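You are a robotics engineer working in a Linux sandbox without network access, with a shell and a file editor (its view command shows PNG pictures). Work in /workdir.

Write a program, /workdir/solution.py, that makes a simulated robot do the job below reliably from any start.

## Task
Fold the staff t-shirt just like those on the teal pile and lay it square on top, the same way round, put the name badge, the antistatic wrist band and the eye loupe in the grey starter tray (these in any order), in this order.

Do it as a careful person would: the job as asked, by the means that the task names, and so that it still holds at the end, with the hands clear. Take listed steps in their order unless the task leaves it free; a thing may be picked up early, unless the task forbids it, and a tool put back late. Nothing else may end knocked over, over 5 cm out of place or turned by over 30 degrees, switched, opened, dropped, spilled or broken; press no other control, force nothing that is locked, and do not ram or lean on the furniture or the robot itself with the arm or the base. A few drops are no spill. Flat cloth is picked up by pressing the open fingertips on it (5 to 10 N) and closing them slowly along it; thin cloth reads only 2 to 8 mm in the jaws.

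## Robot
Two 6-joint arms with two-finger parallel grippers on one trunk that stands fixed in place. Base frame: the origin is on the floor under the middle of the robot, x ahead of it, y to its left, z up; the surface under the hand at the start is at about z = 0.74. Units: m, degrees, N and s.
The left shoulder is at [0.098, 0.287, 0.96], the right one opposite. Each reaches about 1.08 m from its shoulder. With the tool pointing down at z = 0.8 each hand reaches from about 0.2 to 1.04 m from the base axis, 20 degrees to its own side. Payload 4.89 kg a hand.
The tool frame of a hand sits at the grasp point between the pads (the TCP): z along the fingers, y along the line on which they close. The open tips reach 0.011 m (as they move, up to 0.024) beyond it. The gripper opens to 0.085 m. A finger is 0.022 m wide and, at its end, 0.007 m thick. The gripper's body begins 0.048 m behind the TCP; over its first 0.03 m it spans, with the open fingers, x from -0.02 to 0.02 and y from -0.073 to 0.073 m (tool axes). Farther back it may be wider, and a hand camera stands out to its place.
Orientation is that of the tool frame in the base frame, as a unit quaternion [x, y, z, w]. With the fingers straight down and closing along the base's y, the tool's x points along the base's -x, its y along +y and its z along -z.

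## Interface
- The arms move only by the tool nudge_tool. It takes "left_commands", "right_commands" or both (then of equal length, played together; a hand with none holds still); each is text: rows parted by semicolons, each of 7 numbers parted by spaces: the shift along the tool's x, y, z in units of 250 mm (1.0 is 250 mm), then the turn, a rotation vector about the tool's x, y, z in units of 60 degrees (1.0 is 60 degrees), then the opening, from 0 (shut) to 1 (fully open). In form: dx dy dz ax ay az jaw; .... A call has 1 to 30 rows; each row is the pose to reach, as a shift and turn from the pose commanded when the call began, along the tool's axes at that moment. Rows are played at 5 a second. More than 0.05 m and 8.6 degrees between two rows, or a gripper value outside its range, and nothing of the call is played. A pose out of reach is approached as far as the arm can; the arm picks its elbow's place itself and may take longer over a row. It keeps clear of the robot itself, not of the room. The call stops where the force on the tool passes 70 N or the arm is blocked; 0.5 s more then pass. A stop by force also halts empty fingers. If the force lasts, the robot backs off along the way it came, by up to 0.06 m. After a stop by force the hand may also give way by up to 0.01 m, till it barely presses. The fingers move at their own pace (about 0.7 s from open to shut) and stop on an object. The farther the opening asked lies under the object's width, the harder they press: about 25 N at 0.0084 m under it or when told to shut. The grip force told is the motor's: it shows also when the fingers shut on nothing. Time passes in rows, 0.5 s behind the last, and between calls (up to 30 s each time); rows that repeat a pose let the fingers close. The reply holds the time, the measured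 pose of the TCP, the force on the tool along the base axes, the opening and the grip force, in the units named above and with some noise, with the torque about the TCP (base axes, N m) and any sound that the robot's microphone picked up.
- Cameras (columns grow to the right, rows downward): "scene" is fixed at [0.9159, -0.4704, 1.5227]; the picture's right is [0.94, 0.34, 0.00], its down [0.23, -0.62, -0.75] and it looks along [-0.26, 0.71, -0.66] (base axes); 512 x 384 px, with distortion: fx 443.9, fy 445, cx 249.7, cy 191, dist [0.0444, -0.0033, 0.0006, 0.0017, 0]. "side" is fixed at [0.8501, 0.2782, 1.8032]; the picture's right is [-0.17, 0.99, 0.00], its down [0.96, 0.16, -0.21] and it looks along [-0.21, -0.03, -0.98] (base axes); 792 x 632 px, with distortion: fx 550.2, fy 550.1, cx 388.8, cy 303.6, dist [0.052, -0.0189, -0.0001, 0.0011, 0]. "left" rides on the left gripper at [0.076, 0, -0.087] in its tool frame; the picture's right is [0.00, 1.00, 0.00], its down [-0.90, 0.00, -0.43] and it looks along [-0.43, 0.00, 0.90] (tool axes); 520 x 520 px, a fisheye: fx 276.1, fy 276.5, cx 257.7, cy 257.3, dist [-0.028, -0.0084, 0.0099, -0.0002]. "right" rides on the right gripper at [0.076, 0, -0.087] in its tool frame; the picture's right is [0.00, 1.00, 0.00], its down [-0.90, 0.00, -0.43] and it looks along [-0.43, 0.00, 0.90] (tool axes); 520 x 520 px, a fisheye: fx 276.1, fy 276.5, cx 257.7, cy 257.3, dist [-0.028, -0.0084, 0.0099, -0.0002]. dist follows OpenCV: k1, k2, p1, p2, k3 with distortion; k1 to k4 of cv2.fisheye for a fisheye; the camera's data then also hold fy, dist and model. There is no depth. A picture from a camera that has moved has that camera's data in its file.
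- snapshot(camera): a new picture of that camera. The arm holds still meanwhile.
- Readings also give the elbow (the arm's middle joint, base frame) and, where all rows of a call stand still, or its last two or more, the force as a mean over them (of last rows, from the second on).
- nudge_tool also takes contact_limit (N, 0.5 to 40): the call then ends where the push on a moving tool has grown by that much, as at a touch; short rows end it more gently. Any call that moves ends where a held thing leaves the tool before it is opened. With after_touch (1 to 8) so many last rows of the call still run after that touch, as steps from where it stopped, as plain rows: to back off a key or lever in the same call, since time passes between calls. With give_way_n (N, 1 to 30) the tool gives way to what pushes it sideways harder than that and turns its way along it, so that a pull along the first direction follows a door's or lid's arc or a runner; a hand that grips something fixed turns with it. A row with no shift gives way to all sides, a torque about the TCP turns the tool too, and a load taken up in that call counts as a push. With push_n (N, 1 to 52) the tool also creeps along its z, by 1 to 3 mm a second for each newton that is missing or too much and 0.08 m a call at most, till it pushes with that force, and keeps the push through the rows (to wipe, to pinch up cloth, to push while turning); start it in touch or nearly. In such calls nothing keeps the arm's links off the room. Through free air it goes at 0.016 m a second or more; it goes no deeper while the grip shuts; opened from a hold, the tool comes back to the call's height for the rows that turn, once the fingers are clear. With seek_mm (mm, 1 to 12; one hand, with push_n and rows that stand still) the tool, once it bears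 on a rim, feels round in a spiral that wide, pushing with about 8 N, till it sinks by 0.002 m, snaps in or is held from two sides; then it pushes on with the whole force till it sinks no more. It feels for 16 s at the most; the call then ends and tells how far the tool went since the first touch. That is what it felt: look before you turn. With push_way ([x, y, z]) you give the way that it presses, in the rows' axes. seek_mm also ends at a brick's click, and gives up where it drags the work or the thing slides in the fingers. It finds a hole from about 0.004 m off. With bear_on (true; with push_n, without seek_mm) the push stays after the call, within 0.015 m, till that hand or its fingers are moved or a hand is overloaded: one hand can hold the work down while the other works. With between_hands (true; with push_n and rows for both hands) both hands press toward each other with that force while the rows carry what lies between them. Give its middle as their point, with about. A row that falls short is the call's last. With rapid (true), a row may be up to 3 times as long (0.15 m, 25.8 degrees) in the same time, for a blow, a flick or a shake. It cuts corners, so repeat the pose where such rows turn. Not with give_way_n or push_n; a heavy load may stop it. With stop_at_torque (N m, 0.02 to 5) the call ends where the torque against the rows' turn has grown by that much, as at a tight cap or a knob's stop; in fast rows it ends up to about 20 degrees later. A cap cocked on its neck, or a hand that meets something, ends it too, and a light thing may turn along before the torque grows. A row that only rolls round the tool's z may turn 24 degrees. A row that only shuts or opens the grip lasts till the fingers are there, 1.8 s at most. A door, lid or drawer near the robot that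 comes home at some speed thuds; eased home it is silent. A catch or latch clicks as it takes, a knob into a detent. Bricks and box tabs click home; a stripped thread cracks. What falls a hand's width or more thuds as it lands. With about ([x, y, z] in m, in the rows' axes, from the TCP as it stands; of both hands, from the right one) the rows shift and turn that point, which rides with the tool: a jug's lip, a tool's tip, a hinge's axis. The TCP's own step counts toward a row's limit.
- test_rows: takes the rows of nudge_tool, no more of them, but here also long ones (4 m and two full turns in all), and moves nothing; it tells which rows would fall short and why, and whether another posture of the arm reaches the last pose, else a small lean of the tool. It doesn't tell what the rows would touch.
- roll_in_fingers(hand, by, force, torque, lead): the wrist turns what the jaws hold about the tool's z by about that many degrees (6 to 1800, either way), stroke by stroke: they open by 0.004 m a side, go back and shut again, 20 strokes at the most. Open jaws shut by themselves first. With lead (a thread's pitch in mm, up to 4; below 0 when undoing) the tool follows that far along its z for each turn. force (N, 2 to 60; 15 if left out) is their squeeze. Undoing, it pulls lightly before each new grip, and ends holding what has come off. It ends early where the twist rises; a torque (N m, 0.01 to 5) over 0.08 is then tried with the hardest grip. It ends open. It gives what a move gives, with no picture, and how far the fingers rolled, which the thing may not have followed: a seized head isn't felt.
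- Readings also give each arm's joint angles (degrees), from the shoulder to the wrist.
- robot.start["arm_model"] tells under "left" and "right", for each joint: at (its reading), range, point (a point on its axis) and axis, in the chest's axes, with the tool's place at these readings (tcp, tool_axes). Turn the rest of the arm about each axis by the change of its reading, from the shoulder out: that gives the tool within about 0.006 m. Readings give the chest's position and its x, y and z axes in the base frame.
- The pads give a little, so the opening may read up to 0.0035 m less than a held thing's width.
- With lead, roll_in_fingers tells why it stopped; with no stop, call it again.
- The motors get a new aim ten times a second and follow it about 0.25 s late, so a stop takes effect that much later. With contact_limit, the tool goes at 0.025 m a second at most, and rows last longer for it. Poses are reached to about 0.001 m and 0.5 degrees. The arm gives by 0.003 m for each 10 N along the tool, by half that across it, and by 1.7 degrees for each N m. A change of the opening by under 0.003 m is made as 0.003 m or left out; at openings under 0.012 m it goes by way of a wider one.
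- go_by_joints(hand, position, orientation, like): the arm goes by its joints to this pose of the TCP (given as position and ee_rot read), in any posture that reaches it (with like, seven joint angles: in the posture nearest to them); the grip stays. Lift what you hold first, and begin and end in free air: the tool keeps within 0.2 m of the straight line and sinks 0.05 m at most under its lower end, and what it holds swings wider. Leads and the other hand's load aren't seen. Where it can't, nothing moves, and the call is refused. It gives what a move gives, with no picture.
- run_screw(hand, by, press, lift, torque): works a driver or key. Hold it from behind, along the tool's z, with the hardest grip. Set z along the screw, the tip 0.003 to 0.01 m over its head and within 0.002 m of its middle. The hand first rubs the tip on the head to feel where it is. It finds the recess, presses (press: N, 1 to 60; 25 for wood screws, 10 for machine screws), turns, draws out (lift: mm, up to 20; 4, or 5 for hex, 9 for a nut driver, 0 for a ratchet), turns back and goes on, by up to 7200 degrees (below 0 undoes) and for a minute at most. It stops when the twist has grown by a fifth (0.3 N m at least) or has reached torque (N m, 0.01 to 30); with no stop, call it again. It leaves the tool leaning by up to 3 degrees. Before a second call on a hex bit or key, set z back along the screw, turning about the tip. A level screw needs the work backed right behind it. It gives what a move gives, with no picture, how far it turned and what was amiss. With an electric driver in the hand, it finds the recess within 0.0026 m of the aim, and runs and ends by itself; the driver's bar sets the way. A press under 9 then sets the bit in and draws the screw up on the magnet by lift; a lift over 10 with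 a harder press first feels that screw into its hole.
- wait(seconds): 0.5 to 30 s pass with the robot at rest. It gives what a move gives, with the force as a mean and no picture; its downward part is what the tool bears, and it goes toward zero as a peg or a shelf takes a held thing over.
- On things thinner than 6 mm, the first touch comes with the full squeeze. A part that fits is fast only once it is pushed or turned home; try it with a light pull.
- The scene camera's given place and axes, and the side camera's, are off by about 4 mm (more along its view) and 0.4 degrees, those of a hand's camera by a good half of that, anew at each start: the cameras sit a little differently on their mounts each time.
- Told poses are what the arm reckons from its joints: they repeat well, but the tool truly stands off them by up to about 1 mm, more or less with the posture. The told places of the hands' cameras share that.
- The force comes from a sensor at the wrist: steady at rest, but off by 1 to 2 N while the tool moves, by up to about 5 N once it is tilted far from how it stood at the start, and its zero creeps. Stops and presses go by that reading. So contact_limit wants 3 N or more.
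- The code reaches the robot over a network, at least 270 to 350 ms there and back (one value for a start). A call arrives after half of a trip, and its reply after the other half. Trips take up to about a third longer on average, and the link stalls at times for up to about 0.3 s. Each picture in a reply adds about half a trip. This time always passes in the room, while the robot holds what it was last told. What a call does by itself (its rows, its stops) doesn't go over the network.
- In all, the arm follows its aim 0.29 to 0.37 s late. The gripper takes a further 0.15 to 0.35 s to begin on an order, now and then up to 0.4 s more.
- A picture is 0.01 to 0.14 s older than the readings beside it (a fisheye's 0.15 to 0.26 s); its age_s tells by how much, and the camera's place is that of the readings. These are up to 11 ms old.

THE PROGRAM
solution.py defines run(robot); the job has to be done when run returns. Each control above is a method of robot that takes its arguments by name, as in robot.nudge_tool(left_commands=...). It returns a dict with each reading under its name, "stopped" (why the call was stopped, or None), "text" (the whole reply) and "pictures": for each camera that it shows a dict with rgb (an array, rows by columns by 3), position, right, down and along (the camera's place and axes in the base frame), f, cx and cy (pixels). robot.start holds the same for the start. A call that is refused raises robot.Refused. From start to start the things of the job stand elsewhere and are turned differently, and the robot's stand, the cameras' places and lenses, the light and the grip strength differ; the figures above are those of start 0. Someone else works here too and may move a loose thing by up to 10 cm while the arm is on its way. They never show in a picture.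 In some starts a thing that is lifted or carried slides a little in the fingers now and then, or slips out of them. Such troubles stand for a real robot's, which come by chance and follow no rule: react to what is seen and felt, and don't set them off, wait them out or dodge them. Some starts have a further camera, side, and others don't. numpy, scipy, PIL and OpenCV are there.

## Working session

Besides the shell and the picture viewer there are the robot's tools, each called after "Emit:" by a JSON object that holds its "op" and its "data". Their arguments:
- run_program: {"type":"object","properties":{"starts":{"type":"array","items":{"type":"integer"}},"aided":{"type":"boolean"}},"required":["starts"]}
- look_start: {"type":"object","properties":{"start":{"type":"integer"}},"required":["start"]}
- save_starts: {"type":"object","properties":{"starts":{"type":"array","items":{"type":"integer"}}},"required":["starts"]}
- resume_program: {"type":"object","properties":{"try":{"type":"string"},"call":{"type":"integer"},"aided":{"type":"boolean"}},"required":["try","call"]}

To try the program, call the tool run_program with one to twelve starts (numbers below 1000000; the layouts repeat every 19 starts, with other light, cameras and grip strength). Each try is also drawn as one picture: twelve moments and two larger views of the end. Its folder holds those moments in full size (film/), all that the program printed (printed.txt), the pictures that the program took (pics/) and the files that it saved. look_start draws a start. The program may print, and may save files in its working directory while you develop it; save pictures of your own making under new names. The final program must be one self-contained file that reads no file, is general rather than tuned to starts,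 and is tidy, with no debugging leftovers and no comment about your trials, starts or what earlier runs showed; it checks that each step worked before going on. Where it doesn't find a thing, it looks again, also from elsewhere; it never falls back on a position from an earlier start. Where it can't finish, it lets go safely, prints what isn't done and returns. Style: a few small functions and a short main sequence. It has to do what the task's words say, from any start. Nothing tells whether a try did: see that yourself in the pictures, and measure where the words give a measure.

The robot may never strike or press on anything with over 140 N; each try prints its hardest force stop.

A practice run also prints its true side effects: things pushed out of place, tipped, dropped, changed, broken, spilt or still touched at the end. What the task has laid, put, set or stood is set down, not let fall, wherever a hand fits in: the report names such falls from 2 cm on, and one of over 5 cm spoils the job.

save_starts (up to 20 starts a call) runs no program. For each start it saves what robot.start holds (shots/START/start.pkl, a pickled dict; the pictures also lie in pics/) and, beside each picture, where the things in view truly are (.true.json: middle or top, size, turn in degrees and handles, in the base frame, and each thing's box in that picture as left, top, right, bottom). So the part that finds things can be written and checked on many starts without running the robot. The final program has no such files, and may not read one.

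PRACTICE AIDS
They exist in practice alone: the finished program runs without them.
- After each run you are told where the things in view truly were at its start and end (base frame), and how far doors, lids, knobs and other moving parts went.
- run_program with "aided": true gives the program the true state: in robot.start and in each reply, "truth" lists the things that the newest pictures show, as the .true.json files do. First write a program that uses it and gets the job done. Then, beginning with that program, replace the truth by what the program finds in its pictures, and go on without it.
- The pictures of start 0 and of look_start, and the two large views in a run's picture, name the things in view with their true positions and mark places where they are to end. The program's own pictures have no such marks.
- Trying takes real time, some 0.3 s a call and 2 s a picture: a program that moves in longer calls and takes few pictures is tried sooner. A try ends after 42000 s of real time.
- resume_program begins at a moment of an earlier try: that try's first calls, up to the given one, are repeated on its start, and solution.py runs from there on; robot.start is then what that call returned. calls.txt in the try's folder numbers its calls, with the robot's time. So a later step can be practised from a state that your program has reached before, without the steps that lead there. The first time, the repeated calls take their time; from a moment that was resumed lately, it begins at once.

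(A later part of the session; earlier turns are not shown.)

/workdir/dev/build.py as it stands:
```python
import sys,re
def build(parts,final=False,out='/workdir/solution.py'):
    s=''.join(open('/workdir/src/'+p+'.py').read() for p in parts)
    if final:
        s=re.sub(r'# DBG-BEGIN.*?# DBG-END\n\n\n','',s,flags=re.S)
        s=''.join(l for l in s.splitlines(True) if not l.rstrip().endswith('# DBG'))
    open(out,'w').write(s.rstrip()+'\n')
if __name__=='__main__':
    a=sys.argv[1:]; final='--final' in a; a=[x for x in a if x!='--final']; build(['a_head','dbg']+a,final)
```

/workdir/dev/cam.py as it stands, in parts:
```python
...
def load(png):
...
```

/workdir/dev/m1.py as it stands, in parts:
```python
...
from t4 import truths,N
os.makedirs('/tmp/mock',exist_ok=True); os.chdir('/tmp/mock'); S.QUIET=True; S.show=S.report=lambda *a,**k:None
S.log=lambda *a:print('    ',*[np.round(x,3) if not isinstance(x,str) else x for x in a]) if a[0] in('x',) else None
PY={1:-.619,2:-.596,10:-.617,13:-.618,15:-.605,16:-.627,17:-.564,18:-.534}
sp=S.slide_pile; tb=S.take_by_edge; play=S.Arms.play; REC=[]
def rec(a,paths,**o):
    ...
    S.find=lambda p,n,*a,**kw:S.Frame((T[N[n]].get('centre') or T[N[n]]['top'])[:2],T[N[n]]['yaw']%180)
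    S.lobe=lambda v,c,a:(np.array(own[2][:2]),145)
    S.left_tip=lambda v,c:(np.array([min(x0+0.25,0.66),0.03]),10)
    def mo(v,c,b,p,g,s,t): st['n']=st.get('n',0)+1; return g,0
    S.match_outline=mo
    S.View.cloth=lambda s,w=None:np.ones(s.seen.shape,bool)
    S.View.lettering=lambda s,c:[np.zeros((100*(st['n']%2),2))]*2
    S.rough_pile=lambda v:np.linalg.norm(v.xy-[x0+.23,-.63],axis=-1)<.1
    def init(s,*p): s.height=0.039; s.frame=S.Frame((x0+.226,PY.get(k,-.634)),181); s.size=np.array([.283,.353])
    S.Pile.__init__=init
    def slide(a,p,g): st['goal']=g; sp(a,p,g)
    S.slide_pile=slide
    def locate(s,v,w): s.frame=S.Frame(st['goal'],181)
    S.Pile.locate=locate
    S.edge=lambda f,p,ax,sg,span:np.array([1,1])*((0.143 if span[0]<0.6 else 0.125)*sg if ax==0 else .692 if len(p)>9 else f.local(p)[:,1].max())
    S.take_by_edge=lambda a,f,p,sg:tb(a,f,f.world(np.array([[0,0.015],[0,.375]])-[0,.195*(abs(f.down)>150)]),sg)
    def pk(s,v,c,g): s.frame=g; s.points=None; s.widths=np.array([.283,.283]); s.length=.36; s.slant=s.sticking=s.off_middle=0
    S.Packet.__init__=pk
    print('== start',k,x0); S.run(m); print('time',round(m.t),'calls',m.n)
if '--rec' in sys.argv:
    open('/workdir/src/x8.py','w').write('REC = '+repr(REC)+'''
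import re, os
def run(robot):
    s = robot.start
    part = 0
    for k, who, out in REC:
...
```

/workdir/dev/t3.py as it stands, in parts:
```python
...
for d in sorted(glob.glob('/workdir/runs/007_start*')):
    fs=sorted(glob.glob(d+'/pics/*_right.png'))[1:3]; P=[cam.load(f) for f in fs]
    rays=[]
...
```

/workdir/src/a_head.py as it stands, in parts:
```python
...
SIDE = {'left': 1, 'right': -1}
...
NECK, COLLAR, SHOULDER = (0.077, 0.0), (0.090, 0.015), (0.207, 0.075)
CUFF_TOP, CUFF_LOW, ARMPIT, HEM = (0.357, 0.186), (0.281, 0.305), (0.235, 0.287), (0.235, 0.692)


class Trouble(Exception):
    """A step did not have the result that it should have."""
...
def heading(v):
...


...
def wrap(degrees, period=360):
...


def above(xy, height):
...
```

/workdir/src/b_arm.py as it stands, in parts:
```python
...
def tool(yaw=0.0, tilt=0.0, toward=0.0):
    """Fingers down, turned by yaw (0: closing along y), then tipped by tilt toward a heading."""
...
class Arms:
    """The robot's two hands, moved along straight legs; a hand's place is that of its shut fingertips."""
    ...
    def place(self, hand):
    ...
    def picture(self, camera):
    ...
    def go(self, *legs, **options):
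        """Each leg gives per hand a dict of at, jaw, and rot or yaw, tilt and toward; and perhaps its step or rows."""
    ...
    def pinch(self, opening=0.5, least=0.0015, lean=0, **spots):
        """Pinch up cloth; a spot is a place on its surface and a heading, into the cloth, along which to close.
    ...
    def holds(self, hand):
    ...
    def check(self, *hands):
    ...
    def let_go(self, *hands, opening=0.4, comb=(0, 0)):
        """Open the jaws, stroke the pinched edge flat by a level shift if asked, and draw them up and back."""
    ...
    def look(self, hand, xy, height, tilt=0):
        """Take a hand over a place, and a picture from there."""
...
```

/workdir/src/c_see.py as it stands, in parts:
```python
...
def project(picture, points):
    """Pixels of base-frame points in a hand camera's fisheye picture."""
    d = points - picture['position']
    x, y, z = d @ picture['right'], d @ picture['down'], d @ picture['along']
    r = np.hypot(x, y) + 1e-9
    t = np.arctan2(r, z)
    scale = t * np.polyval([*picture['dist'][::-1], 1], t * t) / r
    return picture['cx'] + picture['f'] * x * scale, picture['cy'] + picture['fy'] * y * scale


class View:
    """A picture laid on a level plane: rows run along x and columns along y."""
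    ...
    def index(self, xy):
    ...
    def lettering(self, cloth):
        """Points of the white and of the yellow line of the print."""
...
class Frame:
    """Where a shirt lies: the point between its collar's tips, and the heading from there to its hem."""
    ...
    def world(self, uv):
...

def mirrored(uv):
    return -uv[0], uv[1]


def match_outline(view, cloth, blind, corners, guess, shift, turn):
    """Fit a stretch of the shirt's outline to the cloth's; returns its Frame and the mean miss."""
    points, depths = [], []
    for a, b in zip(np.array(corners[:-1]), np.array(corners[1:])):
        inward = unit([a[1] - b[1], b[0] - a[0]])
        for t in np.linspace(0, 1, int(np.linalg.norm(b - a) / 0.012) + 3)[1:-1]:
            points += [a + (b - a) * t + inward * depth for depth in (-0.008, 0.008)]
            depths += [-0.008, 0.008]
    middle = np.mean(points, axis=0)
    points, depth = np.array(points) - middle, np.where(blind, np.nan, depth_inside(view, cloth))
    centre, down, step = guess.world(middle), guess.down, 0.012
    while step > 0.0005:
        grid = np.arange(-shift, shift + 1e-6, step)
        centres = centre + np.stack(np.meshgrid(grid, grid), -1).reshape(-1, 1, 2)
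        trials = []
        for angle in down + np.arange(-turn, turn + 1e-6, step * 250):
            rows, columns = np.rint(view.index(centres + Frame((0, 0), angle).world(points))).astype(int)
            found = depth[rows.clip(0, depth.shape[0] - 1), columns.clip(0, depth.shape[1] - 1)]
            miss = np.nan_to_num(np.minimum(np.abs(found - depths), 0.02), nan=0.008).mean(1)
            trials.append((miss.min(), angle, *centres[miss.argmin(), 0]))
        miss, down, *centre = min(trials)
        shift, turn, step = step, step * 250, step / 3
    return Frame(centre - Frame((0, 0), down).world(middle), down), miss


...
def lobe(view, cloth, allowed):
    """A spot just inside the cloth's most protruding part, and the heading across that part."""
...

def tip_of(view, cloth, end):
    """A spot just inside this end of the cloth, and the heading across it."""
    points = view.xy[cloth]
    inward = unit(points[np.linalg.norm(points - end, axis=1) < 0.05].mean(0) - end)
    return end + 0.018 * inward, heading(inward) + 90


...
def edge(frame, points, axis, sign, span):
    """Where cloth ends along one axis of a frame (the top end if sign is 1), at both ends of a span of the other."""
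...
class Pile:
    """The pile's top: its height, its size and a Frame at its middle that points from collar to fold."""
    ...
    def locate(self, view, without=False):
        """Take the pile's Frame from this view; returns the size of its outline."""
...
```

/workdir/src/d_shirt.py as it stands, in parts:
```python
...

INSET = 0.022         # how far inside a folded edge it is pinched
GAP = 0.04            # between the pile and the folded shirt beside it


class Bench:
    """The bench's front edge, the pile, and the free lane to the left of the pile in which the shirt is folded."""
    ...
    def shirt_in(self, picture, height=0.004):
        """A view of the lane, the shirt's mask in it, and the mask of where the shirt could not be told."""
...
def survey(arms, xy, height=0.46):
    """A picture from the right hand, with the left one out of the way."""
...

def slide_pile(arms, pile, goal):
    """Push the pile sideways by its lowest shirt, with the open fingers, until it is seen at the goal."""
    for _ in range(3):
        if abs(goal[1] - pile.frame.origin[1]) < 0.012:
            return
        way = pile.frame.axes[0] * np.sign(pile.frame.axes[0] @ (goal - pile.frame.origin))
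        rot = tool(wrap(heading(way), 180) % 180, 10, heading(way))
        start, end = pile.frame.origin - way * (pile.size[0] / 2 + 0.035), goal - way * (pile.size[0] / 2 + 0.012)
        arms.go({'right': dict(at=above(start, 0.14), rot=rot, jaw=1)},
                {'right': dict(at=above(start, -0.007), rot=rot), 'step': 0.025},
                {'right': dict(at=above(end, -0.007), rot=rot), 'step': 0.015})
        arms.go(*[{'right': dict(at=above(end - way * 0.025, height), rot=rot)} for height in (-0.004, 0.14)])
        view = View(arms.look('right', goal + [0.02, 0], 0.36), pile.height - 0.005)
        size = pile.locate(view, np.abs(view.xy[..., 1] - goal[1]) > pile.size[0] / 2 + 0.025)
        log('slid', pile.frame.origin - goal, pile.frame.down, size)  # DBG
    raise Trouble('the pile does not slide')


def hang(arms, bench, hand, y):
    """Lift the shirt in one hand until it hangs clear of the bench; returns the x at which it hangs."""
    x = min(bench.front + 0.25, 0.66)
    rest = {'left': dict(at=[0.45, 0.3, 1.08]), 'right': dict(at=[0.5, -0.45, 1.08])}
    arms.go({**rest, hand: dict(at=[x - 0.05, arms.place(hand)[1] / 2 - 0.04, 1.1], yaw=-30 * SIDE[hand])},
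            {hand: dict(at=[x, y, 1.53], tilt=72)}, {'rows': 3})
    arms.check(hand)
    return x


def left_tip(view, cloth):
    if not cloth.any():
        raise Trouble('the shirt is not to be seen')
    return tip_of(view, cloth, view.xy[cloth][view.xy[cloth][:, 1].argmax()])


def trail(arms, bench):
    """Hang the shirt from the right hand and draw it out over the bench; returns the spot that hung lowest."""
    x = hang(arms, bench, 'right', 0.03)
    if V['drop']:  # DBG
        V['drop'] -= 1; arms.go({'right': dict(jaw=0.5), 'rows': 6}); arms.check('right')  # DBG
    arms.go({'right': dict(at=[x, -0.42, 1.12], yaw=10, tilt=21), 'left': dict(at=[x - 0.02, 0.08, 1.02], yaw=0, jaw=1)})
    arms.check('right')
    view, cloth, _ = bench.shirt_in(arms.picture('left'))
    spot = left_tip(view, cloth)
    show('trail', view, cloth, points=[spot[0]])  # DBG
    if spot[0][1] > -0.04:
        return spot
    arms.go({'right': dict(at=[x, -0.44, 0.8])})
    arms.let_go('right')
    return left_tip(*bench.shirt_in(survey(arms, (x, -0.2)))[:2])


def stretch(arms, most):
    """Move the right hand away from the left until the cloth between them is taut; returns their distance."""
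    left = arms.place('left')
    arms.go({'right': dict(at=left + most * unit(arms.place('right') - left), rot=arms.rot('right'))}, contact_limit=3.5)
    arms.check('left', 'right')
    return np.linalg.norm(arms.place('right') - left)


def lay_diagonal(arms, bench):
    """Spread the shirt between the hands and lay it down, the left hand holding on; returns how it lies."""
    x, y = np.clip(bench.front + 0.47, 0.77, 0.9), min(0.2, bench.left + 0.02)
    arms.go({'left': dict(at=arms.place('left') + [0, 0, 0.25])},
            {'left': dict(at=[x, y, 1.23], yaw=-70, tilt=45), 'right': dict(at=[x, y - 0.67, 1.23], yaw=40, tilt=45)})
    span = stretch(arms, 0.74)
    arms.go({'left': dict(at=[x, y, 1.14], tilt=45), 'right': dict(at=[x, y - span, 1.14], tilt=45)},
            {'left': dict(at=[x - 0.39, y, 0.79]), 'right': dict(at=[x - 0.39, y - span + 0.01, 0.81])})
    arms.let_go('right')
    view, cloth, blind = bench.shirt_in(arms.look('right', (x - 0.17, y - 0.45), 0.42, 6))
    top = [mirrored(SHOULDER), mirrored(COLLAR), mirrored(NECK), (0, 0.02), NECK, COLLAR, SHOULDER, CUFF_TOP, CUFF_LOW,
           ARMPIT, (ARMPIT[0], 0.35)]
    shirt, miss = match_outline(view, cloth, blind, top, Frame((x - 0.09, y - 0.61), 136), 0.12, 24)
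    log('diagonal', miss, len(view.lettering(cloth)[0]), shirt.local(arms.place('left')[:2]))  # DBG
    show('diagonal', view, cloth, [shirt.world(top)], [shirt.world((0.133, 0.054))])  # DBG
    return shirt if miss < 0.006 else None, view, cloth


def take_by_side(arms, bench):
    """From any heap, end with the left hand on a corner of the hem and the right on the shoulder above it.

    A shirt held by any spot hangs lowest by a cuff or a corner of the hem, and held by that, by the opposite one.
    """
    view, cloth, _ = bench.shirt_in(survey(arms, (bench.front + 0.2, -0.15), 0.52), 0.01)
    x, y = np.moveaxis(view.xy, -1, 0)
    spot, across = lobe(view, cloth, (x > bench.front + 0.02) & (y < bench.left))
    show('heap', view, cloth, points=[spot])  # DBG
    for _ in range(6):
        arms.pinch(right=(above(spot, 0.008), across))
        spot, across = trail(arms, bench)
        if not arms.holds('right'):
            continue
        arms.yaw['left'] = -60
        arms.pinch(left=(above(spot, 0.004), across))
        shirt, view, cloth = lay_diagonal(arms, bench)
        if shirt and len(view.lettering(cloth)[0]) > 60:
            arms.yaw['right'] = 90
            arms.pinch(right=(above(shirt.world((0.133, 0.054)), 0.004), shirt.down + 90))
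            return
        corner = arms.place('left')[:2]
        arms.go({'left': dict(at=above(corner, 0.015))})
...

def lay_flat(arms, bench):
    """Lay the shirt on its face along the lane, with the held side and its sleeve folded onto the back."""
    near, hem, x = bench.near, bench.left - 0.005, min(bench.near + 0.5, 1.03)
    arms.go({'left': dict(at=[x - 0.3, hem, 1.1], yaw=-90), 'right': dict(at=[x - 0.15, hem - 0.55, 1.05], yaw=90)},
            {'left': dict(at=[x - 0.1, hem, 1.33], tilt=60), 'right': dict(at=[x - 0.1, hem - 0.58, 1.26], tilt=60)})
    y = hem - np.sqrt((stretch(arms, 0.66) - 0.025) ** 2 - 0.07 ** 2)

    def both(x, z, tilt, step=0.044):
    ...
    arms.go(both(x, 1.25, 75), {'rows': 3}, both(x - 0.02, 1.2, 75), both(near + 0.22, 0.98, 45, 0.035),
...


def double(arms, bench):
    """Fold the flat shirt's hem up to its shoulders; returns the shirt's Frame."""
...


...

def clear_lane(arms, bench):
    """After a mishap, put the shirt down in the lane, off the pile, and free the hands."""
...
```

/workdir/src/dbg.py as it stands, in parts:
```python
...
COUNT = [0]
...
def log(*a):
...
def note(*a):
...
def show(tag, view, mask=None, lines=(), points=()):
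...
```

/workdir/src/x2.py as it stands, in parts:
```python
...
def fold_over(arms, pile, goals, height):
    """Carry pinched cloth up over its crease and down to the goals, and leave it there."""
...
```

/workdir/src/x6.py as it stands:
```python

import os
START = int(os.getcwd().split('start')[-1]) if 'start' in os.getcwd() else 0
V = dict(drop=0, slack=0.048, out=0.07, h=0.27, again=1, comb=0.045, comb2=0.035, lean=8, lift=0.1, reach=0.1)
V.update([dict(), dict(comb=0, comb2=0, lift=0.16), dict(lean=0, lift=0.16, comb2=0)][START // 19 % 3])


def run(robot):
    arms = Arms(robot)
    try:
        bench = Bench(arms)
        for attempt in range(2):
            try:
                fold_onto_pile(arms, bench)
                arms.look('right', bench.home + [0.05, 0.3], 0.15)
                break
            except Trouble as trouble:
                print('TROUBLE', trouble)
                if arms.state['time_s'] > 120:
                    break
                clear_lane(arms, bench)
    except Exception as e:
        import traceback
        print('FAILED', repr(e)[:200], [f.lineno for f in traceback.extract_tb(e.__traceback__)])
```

View /tmp/m.jpg

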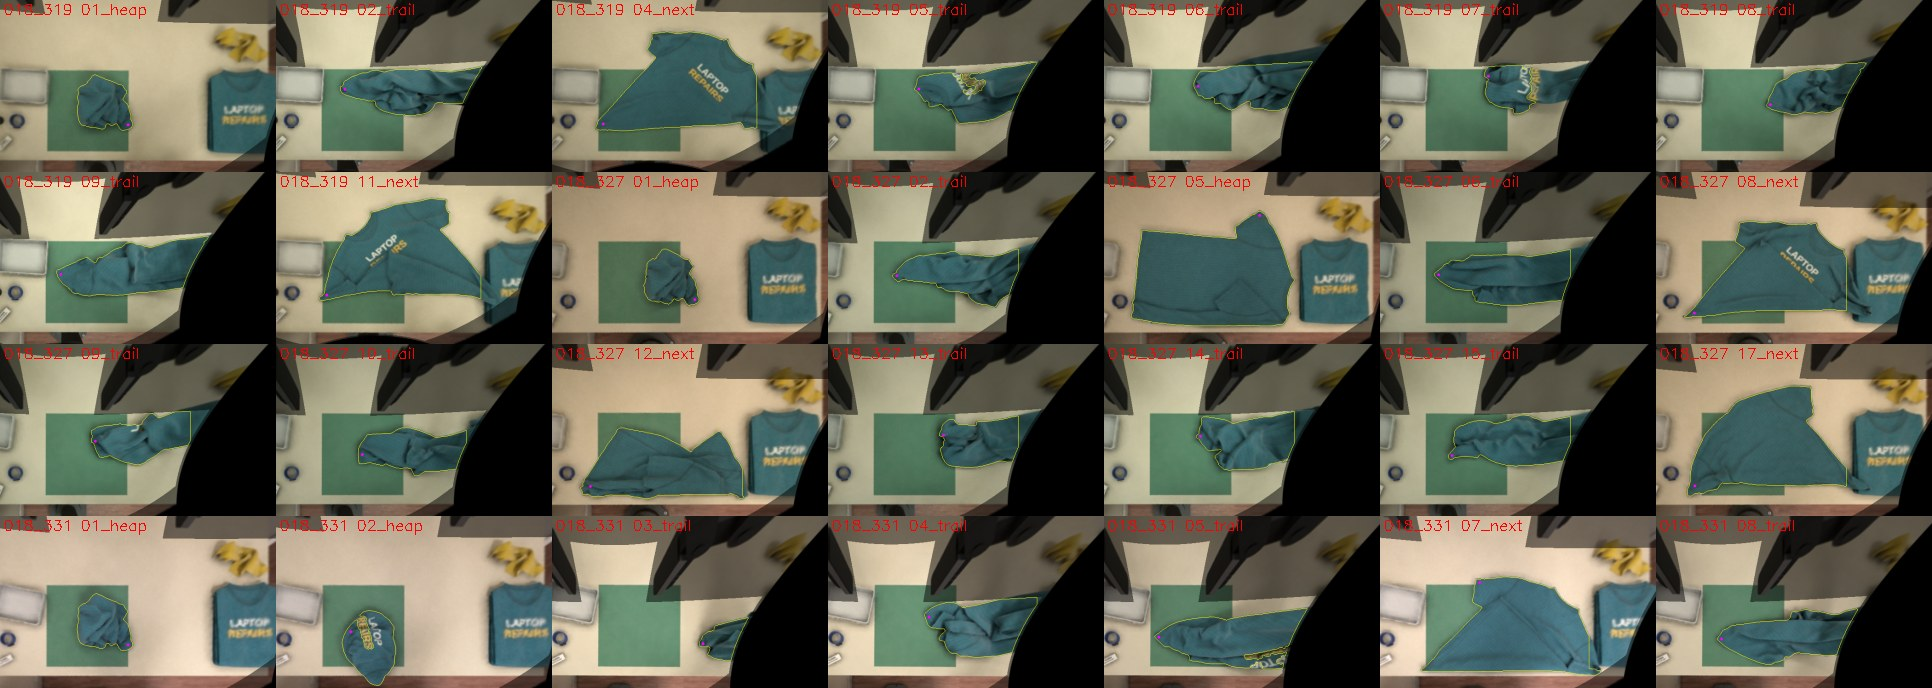

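```bash
cd /workdir; cp src/d_shirt.py /tmp/d_shirt_018.py; cp src/d_shirt.py dev/d_shirt_J.py; python3 - <<'E'
import re
s=open('/workdir/src/d_shirt.py').read()
head=s[:s.index('def slide_pile')]
head=head.replace('''INSET = 0.022         # how far inside a folded edge it is pinched
GAP = 0.04            # between the pile and the folded shirt beside it
''','''INSET = 0.023         # how far inside its sides a folded shirt is pinched
SLACK = 0.022         # what a pinch and a bend take from the length of a fold
''')
lay_flat=s[s.index('def lay_flat'):s.index('def double')]
hang=s[s.index('def hang'):s.index('def left_tip')]
stretch=s[s.index('def stretch'):s.index('def lay_diagonal')]
clear=s[s.index('def clear_lane'):]
new=head+'''def slide_pile(arms, pile, goal):
    """Push the pile sideways by its lowest shirt, with the open fingers, until it is seen at the goal."""
    for _ in range(3):
        aside, along = pile.frame.local(goal)
        if abs(aside) < 0.015:
            return
        side, slope = np.sign(aside) * pile.frame.axes[0], np.clip(along / abs(aside), -0.36, 0.36)
        way, rot = side + slope * pile.frame.axes[1], tool(heading(side) % 180, 20, heading(side))
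        start, end = (pile.frame.origin + way * (shift - pile.size[0] / 2) for shift in (-0.035, abs(aside) - 0.007))
        arms.go({'right': dict(at=above(start, 0.14), rot=rot, jaw=1)},
                {'right': dict(at=above(start, -0.005), rot=rot), 'step': 0.025},
                {'right': dict(at=above(end, -0.005), rot=rot), 'step': 0.015})
        arms.go(*[{'right': dict(at=above(end - way * 0.025, height), rot=rot)} for height in (-0.002, 0.14)])
        view = View(arms.look('right', goal + [0.02, 0], 0.36), pile.height - 0.005)
        size = pile.locate(view, np.abs(view.xy[..., 1] - goal[1]) > pile.size[0] / 2 + 0.03)
        log('slid', pile.frame.origin - goal, round(pile.frame.down, 1))  # DBG
    raise Trouble('the pile does not slide')


'''+hang+'''def trail(arms, bench):
    """Hang the shirt from the right hand and draw it out over the bench; returns the spot that hung lowest."""
    x = hang(arms, bench, 'right', 0.03)
    if V['drop']:  # DBG
        V['drop'] -= 1; arms.go({'right': dict(jaw=0.5), 'rows': 6}); arms.check('right')  # DBG
    arms.go({'right': dict(at=[x, -0.42, 1.12], yaw=10, tilt=21), 'left': dict(at=[x - 0.02, 0.08, 1.02], yaw=0, jaw=1)})
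    arms.check('right')
    view, cloth, _ = bench.shirt_in(arms.picture('left'))
    spot = tip_of(view, cloth, (x, 9))
    show('trail', view, cloth, points=[spot[0]])  # DBG
    if spot[0][1] > -0.16:
        return spot
    arms.go({'right': dict(at=[x, -0.44, 0.8])})
    arms.let_go('right')
    return tip_of(*bench.shirt_in(survey(arms, (x, -0.2)))[:2], (x, 9))


'''+stretch+'''def lay_diagonal(arms, bench):
    """Spread the shirt between the hands and lay it down, the left hand holding on; returns its Frame if face up."""
    x, y = np.clip(bench.front + 0.47, 0.77, 0.9), min(0.2, bench.left + 0.02)
    span = min(0.67, np.linalg.norm(arms.place('left') - arms.place('right')) + 0.06)
    arms.go({'left': dict(at=arms.place('left') + [0, 0, 0.25])},
            {'left': dict(at=[x, y, 1.23], yaw=-70, tilt=45), 'right': dict(at=[x, y - span, 1.23], yaw=40, tilt=45)})
    span = stretch(arms, 0.74)
    arms.go({'left': dict(at=[x, y, 1.14], tilt=45), 'right': dict(at=[x, y - span, 1.14], tilt=45)},
            {'left': dict(at=[x - 0.39, y, 0.79]), 'right': dict(at=[x - 0.39, y - span + 0.01, 0.81])})
    arms.let_go('right')
    view, cloth, blind = bench.shirt_in(arms.look('right', (x - 0.17, y - 0.45), 0.42, 6))
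    top = [*mirrored([NECK, COLLAR, SHOULDER]), (0, 0.02), NECK, *SLEEVE]
    shirt, miss = match_outline(view, cloth, blind, top, Frame((x - 0.09, y - 0.61), 136), 0.12, 24)
    log('diagonal', miss, len(view.lettering(cloth)[0]))  # DBG
    show('diagonal', view, cloth, [shirt.world(top)], [shirt.world((0.133, 0.054))])  # DBG
    return shirt if miss < 0.008 and len(view.lettering(cloth)[0]) > 60 else None


def first_hold(arms, bench):
    """Where to pick the shirt up: by a cuff if a sleeve lies open, else by what sticks out most."""
    view, cloth, blind = bench.shirt_in(survey(arms, (bench.near + 0.15, -0.15), 0.52), 0.01)
    x, y = np.moveaxis(view.xy, -1, 0)
    spot = cuff_of(view, cloth, blind) or lobe(view, cloth, (x > bench.front + 0.02) & (y < bench.left))
    show('heap', view, cloth, points=[spot[0]])  # DBG
    return spot


def take_by_side(arms, bench):
    """From any heap, end with the left hand on a corner of the hem and the right on the shoulder above it.

    A shirt held by a cuff hangs lowest by the opposite corner of the hem.
    """
    spot, across = first_hold(arms, bench)
    for _ in range(8):
        arms.pinch(right=(above(spot, 0.008), across))
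        spot, across = trail(arms, bench)
        if not arms.holds('right'):
            continue
        arms.yaw['left'] = -60
        arms.pinch(left=(above(spot, 0.004), across))
        shirt = lay_diagonal(arms, bench)
        if shirt:
            arms.yaw['right'] = 90
            arms.pinch(right=(above(shirt.world((0.133, 0.054)), 0.004), shirt.down + 90))
            return
        arms.go({'left': dict(at=above(arms.place('left'), 0.015))})
        arms.let_go('left')
        spot, across = first_hold(arms, bench)
    raise Trouble('the shirt does not open out')


'''+lay_flat+'''def fold_over(arms, goals, height, comb, leans=dict.fromkeys(SIDE, {})):
    """Carry pinched cloth up over its crease and down to the goals, and leave it there."""
    up, down = {'step': 0.033}, {'step': 0.03}
    for hand, goal in goals.items():
        start = arms.place(hand)[:2]
        up[hand] = dict(at=above((start + goal) / 2, 0.44 * np.linalg.norm(goal - start)))
        down[hand] = dict(at=above(goal, height), **leans[hand])
    arms.go(up, down)
    arms.check(*goals)
    arms.let_go(*goals, opening=0.5, comb=comb)


def fold_side(arms, bench):
    """Fold the flat shirt's far side and sleeve onto its back; returns a Frame at the middle of the strip."""
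    view, cloth, blind = bench.shirt_in(survey(arms, (bench.near + 0.19, bench.left - 0.42)))
    side = [*SLEEVE, HEM, (-0.05, HEM[1])]
    shirt, miss = match_outline(view, cloth, blind, side, Frame((bench.near + 0.14, bench.left - 0.69), 90), 0.07, 12)
    show('flat', view, cloth, [shirt.world(side)])  # DBG
    width, span = bench.pile.size[0] - 0.01, (0.08, 0.62)
    crease = edge(shirt, view.xy[cloth], 0, -1, span)
    log('flat', miss, round(shirt.down), 'crease', crease)  # DBG
    if miss > 0.009 or len(view.lettering(cloth)[0]) > 60 or np.abs(crease + width / 2).max() > 0.05:
        raise Trouble('the shirt does not lie flat on its face')
    ends = shirt.world(np.transpose([crease + width / 2, span]))
    strip = Frame(ends.mean(0), heading(ends[1] - ends[0]))
    cuff, across = tip_of(view, cloth, shirt.world(np.add(CUFF_TOP, (0.08, -0.015))))
    corner, _ = tip_of(view, cloth, shirt.world(np.add(HEM, 0.06)))
    arms.yaw.update(left=-90, right=0)
    arms.pinch(left=(above(corner, 0.004), strip.down + 90), right=(above(cuff, 0.004), across))
    goals = {hand: strip.world(strip.local(spot) * (-1, 1) + (width + slack, 0))
             for hand, spot, slack in (('left', corner, 0.026), ('right', cuff, 0.05))}
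    fold_over(arms, goals, 0.018, -0.04 * strip.axes[0])
    return strip


class Folded:
    """A folded shirt as it is seen: a Frame at its middle, its widths at both ends, its length and its flaws."""

    def __init__(self, view, cloth, guess):
        self.points, self.frame = view.xy[cloth], guess
        for _ in range(3):
            top, bottom = np.percentile(self.frame.local(self.points)[:, 1], (0.15, 99))
            span = top + 0.07, bottom - 0.03
            low, high = (edge(self.frame, self.points, 0, sign, span) for sign in (-1, 1))
            end = edge(self.frame, self.points, 1, 1, (low[1] + 0.03, high[1] - 0.03))
            slant = np.degrees(np.diff(low + high)[0] / np.diff(span)[0] / 2)
            self.frame = Frame(self.frame.world((np.mean([low, high]), (top + end.mean()) / 2)), self.frame.down - slant)
        self.widths, self.length, self.skew = high - low, end.mean() - top, end[1] - end[0]
        self.sticking = (np.abs(self.frame.local(self.points)) - (self.widths.mean() / 2, self.length / 2)).max()
        self.letters = np.vstack(view.lettering(cloth))

    def sides(self, v):
        """Where the left hand and the right pinch it at this level."""
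        return np.array([edge(self.frame, self.points, 0, sign, (v - 0.02, v + 0.02)).mean() - sign * INSET
                         for sign in (-1, 1)])

    def corners(self, inside):
        """The spots for both hands, this far inside the end that is away from the collar."""
        us = self.sides(self.length / 2 - 0.04)
        return dict(zip(SIDE, np.transpose([us, edge(self.frame, self.points, 1, 1, us) - inside])))


def look_at(arms, bench, guess, tag):
    view, cloth, _ = bench.shirt_in(survey(arms, (guess.origin[0] + 0.03, guess.origin[1]), 0.42), 0.01)
    show(tag, view, cloth)  # DBG
    folded = Folded(view, cloth, guess)
    log(tag, round(folded.frame.down), 'w', folded.widths, 'l', folded.length, 'skew', folded.skew, 'out', folded.sticking)  # DBG
    return folded


def take_by_corners(arms, folded, spots, height, opening, turns, lean=0):
    """Pinch a folded shirt at two spots, closing at these angles to its length."""
    arms.yaw.update(left=0, right=0)
    arms.pinch(opening, 0.003, lean, **{hand: (above(folded.frame.world(spots[hand]), height), folded.frame.down + turn)
                                        for hand, turn in zip(SIDE, turns)})


def fold_hem(arms, bench, strip):
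    """Fold the strip's hem up to its shoulders; returns a Frame at about the middle of what that makes."""
    spots, top, length = strip.corners(0.014), -strip.length / 2, bench.pile.size[1] + V['long']
    take_by_corners(arms, strip, spots, 0.007, 0.5, (180, 180))
    shift = strip.sides(top + 0.08).mean() - np.mean([u for u, _ in spots.values()])
    goals = {hand: strip.frame.world((u + shift, 2 * (top + length + SLACK) - v)) for hand, (u, v) in spots.items()}
    leans = {'left': dict(tilt=21, toward=min(-70, 200 * goals['left'][0] - 175)), 'right': dict(tilt=V['back'], toward=90)}
    fold_over(arms, goals, 0.027, -0.045 * strip.frame.axes[1], leans)
    return Frame(strip.frame.world((0, top + length / 2)), strip.frame.down)


def draw_aside(arms, bench, folded):
    """Draw the folded shirt by its fold to the lane's left end, to make room for the pile; returns its new Frame."""
    spots = folded.corners(0.018)
    take_by_corners(arms, folded, spots, 0.012, 0.5, (180, 180))
    goal = Frame((folded.frame.origin[0], bench.left - 0.01 - folded.length / 2), 90)
    arms.go(*[{hand: dict(at=above(frame.world(spots[hand] + (0, shift)), height)) for hand in SIDE} | {'step': 0.03}
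              for frame, shift, height in ((folded.frame, 0.02, 0.04), (goal, -0.045, 0.035), (goal, -0.02, 0.02))])
    arms.check('left', 'right')
    arms.let_go('left', 'right', opening=0.5, comb=(0, 0.025))
    return goal


def pile_place(bench, folded):
    """Where the pile is beside the folded shirt, with its far corners in the left hand's reach."""
    y = folded.frame.origin[1] - (folded.length + bench.pile.size[0]) / 2 - 0.03
    x = np.sqrt(0.95 ** 2 - (0.3 - y) ** 2) - 0.06
    return np.array([np.clip(x, bench.home[0] - 0.1, bench.home[0]), y])


def lay_on_pile(arms, pile, folded):
    """Hang the folded shirt by the corners of its collar end, turn it, and lay it face up along the pile."""
    us = folded.sides(0.08 - folded.length / 2) + np.multiply(V['inward'], (1, -1))
    v = V['depth'] - folded.length / 2
    take_by_corners(arms, folded, {hand: (u, v) for hand, u in zip(SIDE, us)}, 0.012, V['open'], (-V['turn'], V['turn']), V['lean'])
    drop = folded.length / 2 - v - V['open'] * 0.04     # from the fingertips to the fold
    yaws, turn = dict(arms.yaw), wrap(pile.frame.down - 180 - folded.frame.down)

    def pose(middle, share, height, step, **lean):
        bar = Frame(middle, folded.frame.down + turn * share)
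        return {hand: dict(at=above(bar.world((u, 0)), height), yaw=yaws[hand] + turn * share, **lean)
                for hand, u in zip(SIDE, us)} | {'step': step}

    def over_pile(ahead, height, **lean):
        return pose(pile.frame.world((0, pile.size[1] / 2 - ahead)), 1, pile.height + height, 0.022, **lean)
    lifted, start = folded.frame.world((0, v + 0.19)), pile.frame.world((0, pile.size[1] / 2 + 0.015))
    arms.go(pose(folded.frame.world((0, v + 0.1)), 0, 0.18, 0.03),
            *[pose(lifted + (start - lifted) * t, t, pile.height + drop + 0.07, 0.03) for t in np.linspace(0, 1, 4)],
            {'rows': 5})
    arms.check('left', 'right')
    arms.picture('scene')  # DBG
    arms.go(over_pile(-0.015, drop + 0.02), over_pile(0.07, drop - 0.04), over_pile(0.75 * drop, 0.25 * drop + 0.035),
            over_pile(drop, 0.022, tilt=V['tilt']))
    arms.check('left', 'right')
    arms.let_go('left', 'right', opening=0.6, comb=-V['comb'] * pile.frame.axes[1])


def report(arms, pile):  # DBG
    view = View(survey(arms, pile.frame.origin + [0.02, 0], 0.38), pile.height + 0.008)  # DBG
    box, cloth = np.array([[1, 1], [1, -1], [-1, -1], [-1, 1], [1, 1]]) / 2, view.cloth()  # DBG
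    show('laid', view, cloth, [pile.frame.world(box * pile.size)])  # DBG
    local, white = pile.frame.local(view.xy[cloth]), pile.frame.local(view.lettering(cloth)[1])  # DBG
    log('laid over', -local.min(0) - pile.size / 2, local.max(0) - pile.size / 2, 'print', *([white.mean(0), round(np.degrees(np.polyfit(*white.T, 1)[0]))] if len(white) > 50 else []))  # DBG
    arms.look('right', pile.frame.origin + [0.05, 0.3], 0.15)  # DBG


def fold_onto_pile(arms, bench):
    slide_pile(arms, bench.pile, bench.aside)
    take_by_side(arms, bench)
    lay_flat(arms, bench)
    strip = look_at(arms, bench, fold_side(arms, bench), 'strip')
    folded = look_at(arms, bench, fold_hem(arms, bench, strip), 'double')
    folded = look_at(arms, bench, draw_aside(arms, bench, folded), 'aside')
    slide_pile(arms, bench.pile, pile_place(bench, folded))
    lay_on_pile(arms, bench.pile, folded)
    report(arms, bench.pile)  # DBG
    slide_pile(arms, bench.pile, bench.home)


'''+clear
open('/workdir/src/d_shirt.py','w').write(new)

s=open('/workdir/src/a_head.py').read()
s=s.replace('''(0.235, 0.692)
''','''(0.235, 0.692)
SLEEVE = [COLLAR, SHOULDER, CUFF_TOP, CUFF_LOW, ARMPIT, (0.235, 0.35)]
''')
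open('/workdir/src/a_head.py','w').write(s)

s=open('/workdir/src/c_see.py').read()
s=s.replace('''def mirrored(uv):
    return -uv[0], uv[1]
''','''def mirrored(corners):
    return [(-u, v) for u, v in corners[::-1]]
''')
s=s.replace('''def tip_of(view, cloth, end):
    """A spot just inside this end of the cloth, and the heading across it."""
    points = view.xy[cloth]
''','''def cuff_of(view, cloth, blind):
    """The tip of a sleeve that lies open, if there is one."""
    if cloth.sum() * view.cell ** 2 < 0.1:
        return None
    guess = Frame(view.xy[cloth].mean(0), 0)
    fitted = [(*match_outline(view, cloth, blind, corners, guess, 0.6, 180), side)
              for corners, side in ((SLEEVE, 1), (mirrored(SLEEVE), -1))]
    shirt, miss, side = min(fitted, key=lambda fit: fit[1])
    note('sleeve', miss); cuff_of.miss = miss, shirt.world(SLEEVE if side > 0 else mirrored(SLEEVE))  # DBG
    return tip_of(view, cloth, shirt.world((side * (CUFF_TOP[0] + 0.03), CUFF_TOP[1]))) if miss < 0.0055 else None


def tip_of(view, cloth, toward):
    """A spot just inside the end of the cloth that is nearest to a place, and the heading across that end."""
    points = view.xy[cloth]
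    if not len(points):
        raise Trouble('the shirt is not to be seen')
    end = points[np.linalg.norm(points - toward, axis=1).argmin()]
''')
open('/workdir/src/c_see.py','w').write(s)
open('/workdir/src/x6.py','w').write('''

import os
START = int(os.getcwd().split('start')[-1]) if 'start' in os.getcwd() else 0
V = dict(drop=0, long=0.006, back=30, inward=0, depth=0.05, open=0.7, turn=0, lean=0, tilt=0, comb=0.055)
V.update([dict(), dict(turn=40, depth=0.062, open=0.65, inward=0.002), dict(lean=8, tilt=-24, long=0.0, depth=0.043, open=0.6)][START // 19 % 3])


def run(robot):
    arms = Arms(robot)
    try:
        bench = Bench(arms)
        for attempt in range(2):
            try:
                fold_onto_pile(arms, bench)
                break
            except Trouble as trouble:
                print('TROUBLE', trouble)
                if arms.state['time_s'] > 70:
                    break
                clear_lane(arms, bench)
    except Exception as e:
        import traceback
        print('FAILED', repr(e)[:200], [f.lineno for f in traceback.extract_tb(e.__traceback__)])
''')
E
python3 dev/build.py b_arm c_see d_shirt e_things x6; cat dev/pics.py; sed -n 1,30p dev/t4.py; head -c 600 runs/018_start319/calls.txt; ls runs/018_start319/pics | head -40 | tr '\n' ' '
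```

```text
import cv2,glob,numpy as np,sys
# pics.py pattern first cols [crop l t r b] [scale]
fs=sorted(glob.glob('/workdir/runs/'+sys.argv[1]))[int(sys.argv[2]):]; cols=int(sys.argv[3])
l,t,r,b=map(int,sys.argv[4:8]) if len(sys.argv)>7 else (0,0,520,520); sc=float(sys.argv[8]) if len(sys.argv)>8 else 1
ims=[]
for f in fs:
    im=cv2.imread(f); c=np.zeros((640,800,3),np.uint8); c[:im.shape[0],:im.shape[1]]=im
    c=cv2.resize(c[t:b,l:r],None,fx=sc,fy=sc,interpolation=cv2.INTER_CUBIC if sc>1 else cv2.INTER_AREA); cv2.putText(c,f.split('/')[-3].replace('start','')+' '+f.split('/')[-1][:-4],(5,16),0,0.5,(0,0,255),1); ims.append(c)
while len(ims)%cols: ims.append(ims[0]*0)
cv2.imwrite('/tmp/m.jpg',np.vstack([np.hstack(ims[i:i+cols]) for i in range(0,len(ims),cols)]),[1,88]); print(len(fs))
import sys,os,glob,pickle,json,time; sys.path.insert(0,'/workdir'); from solution import *; import cam
from mock import X0
def truths(k):
    T={}
    for f in glob.glob(f'/workdir/shots/{k%19}/pics/*.true.json'):
        for t in json.load(open(f))['things']: T[t['name']]=t
    return T
N={'tray':'grey starter tray inside','name badge':'name badge','wrist band':'antistatic wrist band','eye loupe':'eye loupe'}
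if __name__=='__main__':
  for f in sorted(glob.glob('/workdir/runs/007*/pics/007_left.png')):
    k=int(f.split('start')[1].split('/')[0]); x0=X0[k%19]; p=cam.load(f); T=truths(k); out=[]; tray=None; t0=time.time()
    for n,tn in N.items():
        fr=find(p,n,(x0+0.27,0.29),0.25,tray); t=T[tn]; c=np.array((t.get('centre') or t['top'])[:2]); tray=tray or fr
        out.append('%s %.2f %s %d'%(n[:6],find.contrast,np.round((find.frame.origin-c)*1000).astype(int),wrap(find.frame.down-t['yaw'],180)))
    print(k,' | '.join(out),round(time.time()-t0,1))
1 2.8 s nudge_tool
2 3.1 s snapshot
3 6.0 s nudge_tool
4 6.3 s snapshot
5 10.3 s nudge_tool
6 10.6 s snapshot
7 14.2 s nudge_tool
8 14.5 s snapshot
9 20.9 s nudge_tool
10 22.9 s nudge_tool
11 26.6 s nudge_tool
12 26.9 s snapshot
13 31.2 s nudge_tool
14 31.5 s snapshot
15 35.6 s nudge_tool
16 39.9 s nudge_tool
17 45.4 s nudge_tool
18 49.3 s nudge_tool
19 49.6 s snapshot
20 53.5 s nudge_tool
21 57.0 s nudge_tool
22 60.7 s nudge_tool
23 64.4 s nudge_tool
24 68.4 s nudge_tool
25 71.1 s nudge_tool
26 74.3 s nudge_tool
27 74.7 s snapshot
28 76.1 s nudge_tool
29 79.0 s nudge_tool
30 82.9 s nudge_tool000_left.json 000_left.png 000_right.json 000_right.png 000_scene.json 000_scene.png 000_side.json 000_side.png 002_right.json 002_right.png 005_left.json 005_left.png 007_right.json 007_right.png 010_right.json 010_right.png 016_right.json 016_right.png 018_right.json 018_right.png 025_left.json 025_left.png 037_right.json 037_right.png 042_right.json 042_right.png 049_left.json 049_left.png 055_right.json 055_right.png 062_left.json 062_left.png 067_right.json 067_right.png 074_left.json 074_left.png 079_right.json 079_right.png 085_left.json 085_left.png 
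```

```bash
cd /workdir; sed -i 's/guess, 0.6, 180)/guess, 0.42, 180)/' src/c_see.py; python3 dev/build.py b_arm c_see d_shirt e_things x6; cat > dev/t7.py <<'E'
import sys,glob,time,os; sys.path.insert(0,'/workdir'); import solution as S; from solution import *; import cam
S.QUIET=True; os.chdir('/tmp/mock'); ims=[]
for d in sorted(glob.glob('/workdir/runs/018*')):
    fs=sorted(glob.glob(d+'/pics/*_right.png'))[1:]; P=[cam.load(f) for f in fs]
    b=Bench.__new__(Bench); b.pile=Pile(P[1],P[2])
    for l in open(d+'/printed.txt'):
        if l.startswith('slid') and not hasattr(b,'x'):
            b.x=1
            if 'start297' not in d: b.pile.locate(View(P[3],b.pile.height-0.005))
    for f,p in zip(fs,P):
        if p['position'][2]<1.36: continue
        view,cloth,blind=b.shirt_in(p,0.01); cuff_of.miss=(1,[(0,0)]); t=time.time(); s=cuff_of(view,cloth,blind)
        if cuff_of.miss[0]==1: continue
        S.COUNT[0]=0; show('t',view,cloth,[cuff_of.miss[1]],[s[0]] if s else []); im=cv2.imread('v01_t.png')[50:560,100:720]; im=cv2.resize(im,None,fx=.45,fy=.45,interpolation=cv2.INTER_AREA)
        cv2.putText(im,'%s %s %.4f %.0fs'%(d[-3:],f[-13:-10],cuff_of.miss[0],time.time()-t),(3,14),0,0.5,(0,0,255),1); ims.append(im)
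while len(ims)%6: ims.append(ims[0]*0)
cv2.imwrite('/tmp/m.jpg',np.vstack([np.hstack(ims[i:i+6]) for i in range(0,len(ims),6)]))
E
cd dev; python3 t7.py
```

```text
(no output)
```

View /tmp/m.jpg

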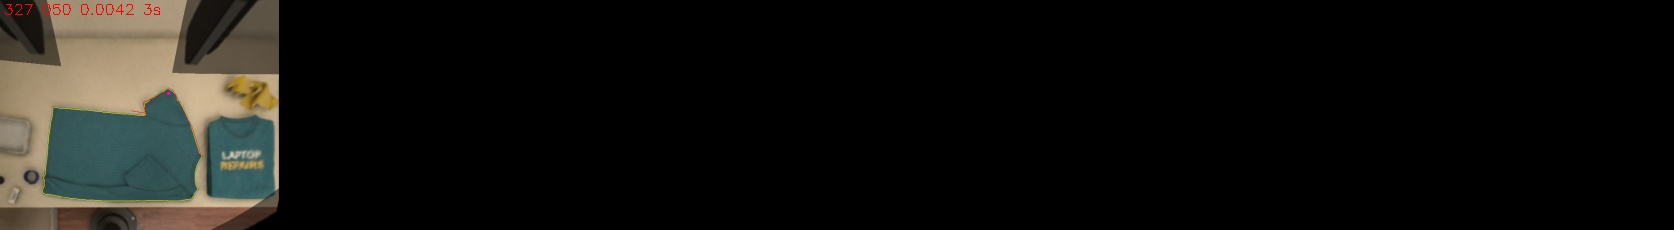

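```bash
cd /workdir/dev; sed -i "s/<1.36: continue/<1.3: continue/" t7.py; python3 t7.py
```

```text
(no output)
```

View /tmp/m.jpg

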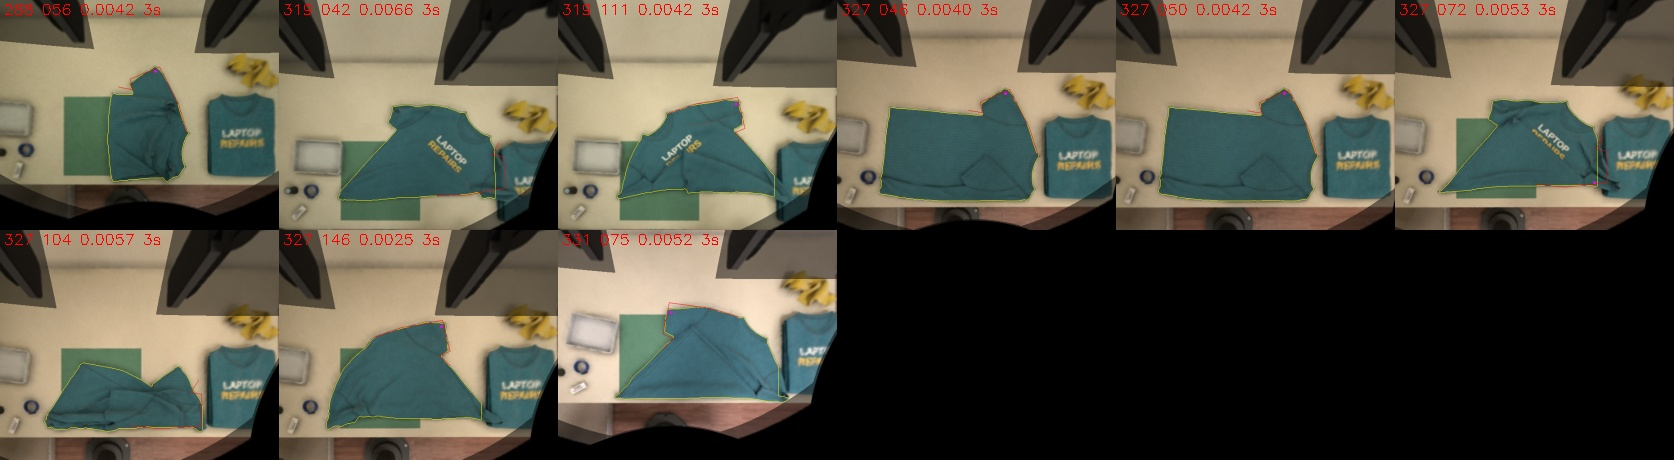

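```bash
cd /workdir; python3 - <<'E'
s=open('/workdir/src/c_see.py').read()
s=s.replace("def match_outline(view, cloth, blind, corners, guess, shift, turn):","def match_outline(view, cloth, blind, corners, guess, shift, turn, unseen=0.008):")
s=s.replace("nan=0.008)","nan=unseen)").replace("guess, 0.42, 180), side)","guess, 0.42, 180, 0.02), side)").replace("if miss < 0.0055 else None","if miss < 0.0085 else None")
open('/workdir/src/c_see.py','w').write(s)
s=open('/workdir/dev/m1.py').read()
a=s.index("    S.lobe=lambda"); b=s.index("    print('== start'")
s=s[:a]+'''    S.lobe=lambda v,c,a:(np.array(own[2][:2]),145)
    S.cuff_of=lambda *a:None
    def tip(v,c,t):
        if t[1]==9: return np.array([min(x0+0.25,0.66),0.03]),10
        f=st['flat']; return (f.world((0.338,0.192)),f.down) if f.local(t)[1]<0.4 else (f.world((0.222,0.68)),f.down+45)
    S.tip_of=tip
    def mo(v,c,b,p,g,s,t): st['n']=st.get('n',0)+1; st['flat']=g; return g,0
    S.match_outline=mo
    S.View.cloth=lambda s,w=None:np.ones(s.seen.shape,bool)
    S.View.lettering=lambda s,c:[np.zeros((100*(st['n']%2),2))]*2
    S.rough_pile=lambda v:np.linalg.norm(v.xy-[x0+.23,-.63],axis=-1)<.1
    def init(s,*p): s.height=0.039; s.frame=S.Frame((x0+.226,PY.get(k,-.634)),181); s.size=np.array([.283,.353])
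    S.Pile.__init__=init
    def slide(a,p,g): st['goal']=g; sp(a,p,g)
    S.slide_pile=slide
    def locate(s,v,w): s.frame=S.Frame(st['goal'],181)
    S.Pile.locate=locate
    S.edge=lambda f,p,ax,sg,span:np.array([1,1])*sg*(0.143 if p is not None else 0.135 if ax==0 else st['len']/2)
    def fo(s,v,c,g):
        st['len']=0.36 if 'len' in st else 0.692
        s.frame=g; s.points=None; s.widths=np.array([.27,.27]); s.length=st['len']; s.skew=s.sticking=0
    S.Folded.__init__=fo
    S.V.update(eval(os.environ.get('VAR','{}')))
'''+s[b:]
s=s.replace("tb=S.take_by_edge; ","")
open('/workdir/dev/m1.py','w').write(s)
E
python3 dev/build.py b_arm c_see d_shirt e_things x6; cd dev; python3 t7.py; python3 m1.py 0 2 6 12 15 8 17 4 2>&1 | cut -c1-200
```

```text
== start 0 0.425
  !! call 67 {'arms': -0.001, 'right reach': -0.585} {'right': [0.5, -0.24, 0.76]}
FAILED AssertionError('turn too long') [959, 778, 37, 514, 201, 18, 167, 31]
time 201 calls 68
== start 2 0.225
  !! call 67 {'arms': -0.053} {'right': [0.45, -0.18, 0.76]}
time 209 calls 71
== start 6 0.475
  !! call 62 {'arms': 0.012} {'left': [0.44, -0.14, 1.16], 'right': [0.57, -0.32, 1.15]}
  !! call 67 {'arms': -0.007, 'right reach': -0.597} {'right': [0.54, -0.21, 0.76]}
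FAILED AssertionError('turn too long') [959, 778, 37, 514, 201, 18, 167, 31]
time 201 calls 68
== start 12 0.525
  !! call 50 {'arms': 0.016} {'left': [0.6, 0.2, 0.88], 'right': [0.81, 0.19, 0.88]}
  !! call 60 {'arms': -0.006} {'left': [0.5, -0.07, 1.15], 'right': [0.62, -0.26, 1.15]}
  !! call 65 {'arms': -0.059} {'right': [0.62, -0.15, 0.76]}
time 204 calls 69
== start 15 0.225
  !! call 67 {'arms': -0.056} {'right': [0.45, -0.25, 0.76]}
time 209 calls 71
== start 8 0.475
  !! call 55 {'right jump': -26.848, 'right reach': -0.038} {'right': [0.74, -0.87, 0.76]}
  !! call 62 {'arms': 0.018} {'left': [0.44, -0.17, 1.15], 'right': [0.57, -0.35, 1.16]}
  !! call 67 {'arms': -0.014, 'right reach': -0.581} {'right': [0.54, -0.24, 0.76]}
FAILED AssertionError('turn too long') [959, 778, 37, 514, 201, 18, 167, 31]
time 202 calls 68
== start 17 0.425
  !! call 67 {'arms': -0.029, 'right reach': -0.596} {'right': [0.58, -0.2, 0.76]}
FAILED AssertionError('turn too long') [959, 778, 37, 514, 201, 18, 167, 31]
time 200 calls 68
== start 4 0.325
  !! call 63 {'arms': -0.011, 'right reach': -0.628} {'right': [0.55, -0.15, 0.76]}
FAILED AssertionError('turn too long') [959, 778, 37, 514, 201, 18, 167, 31]
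time 186 calls 64
```

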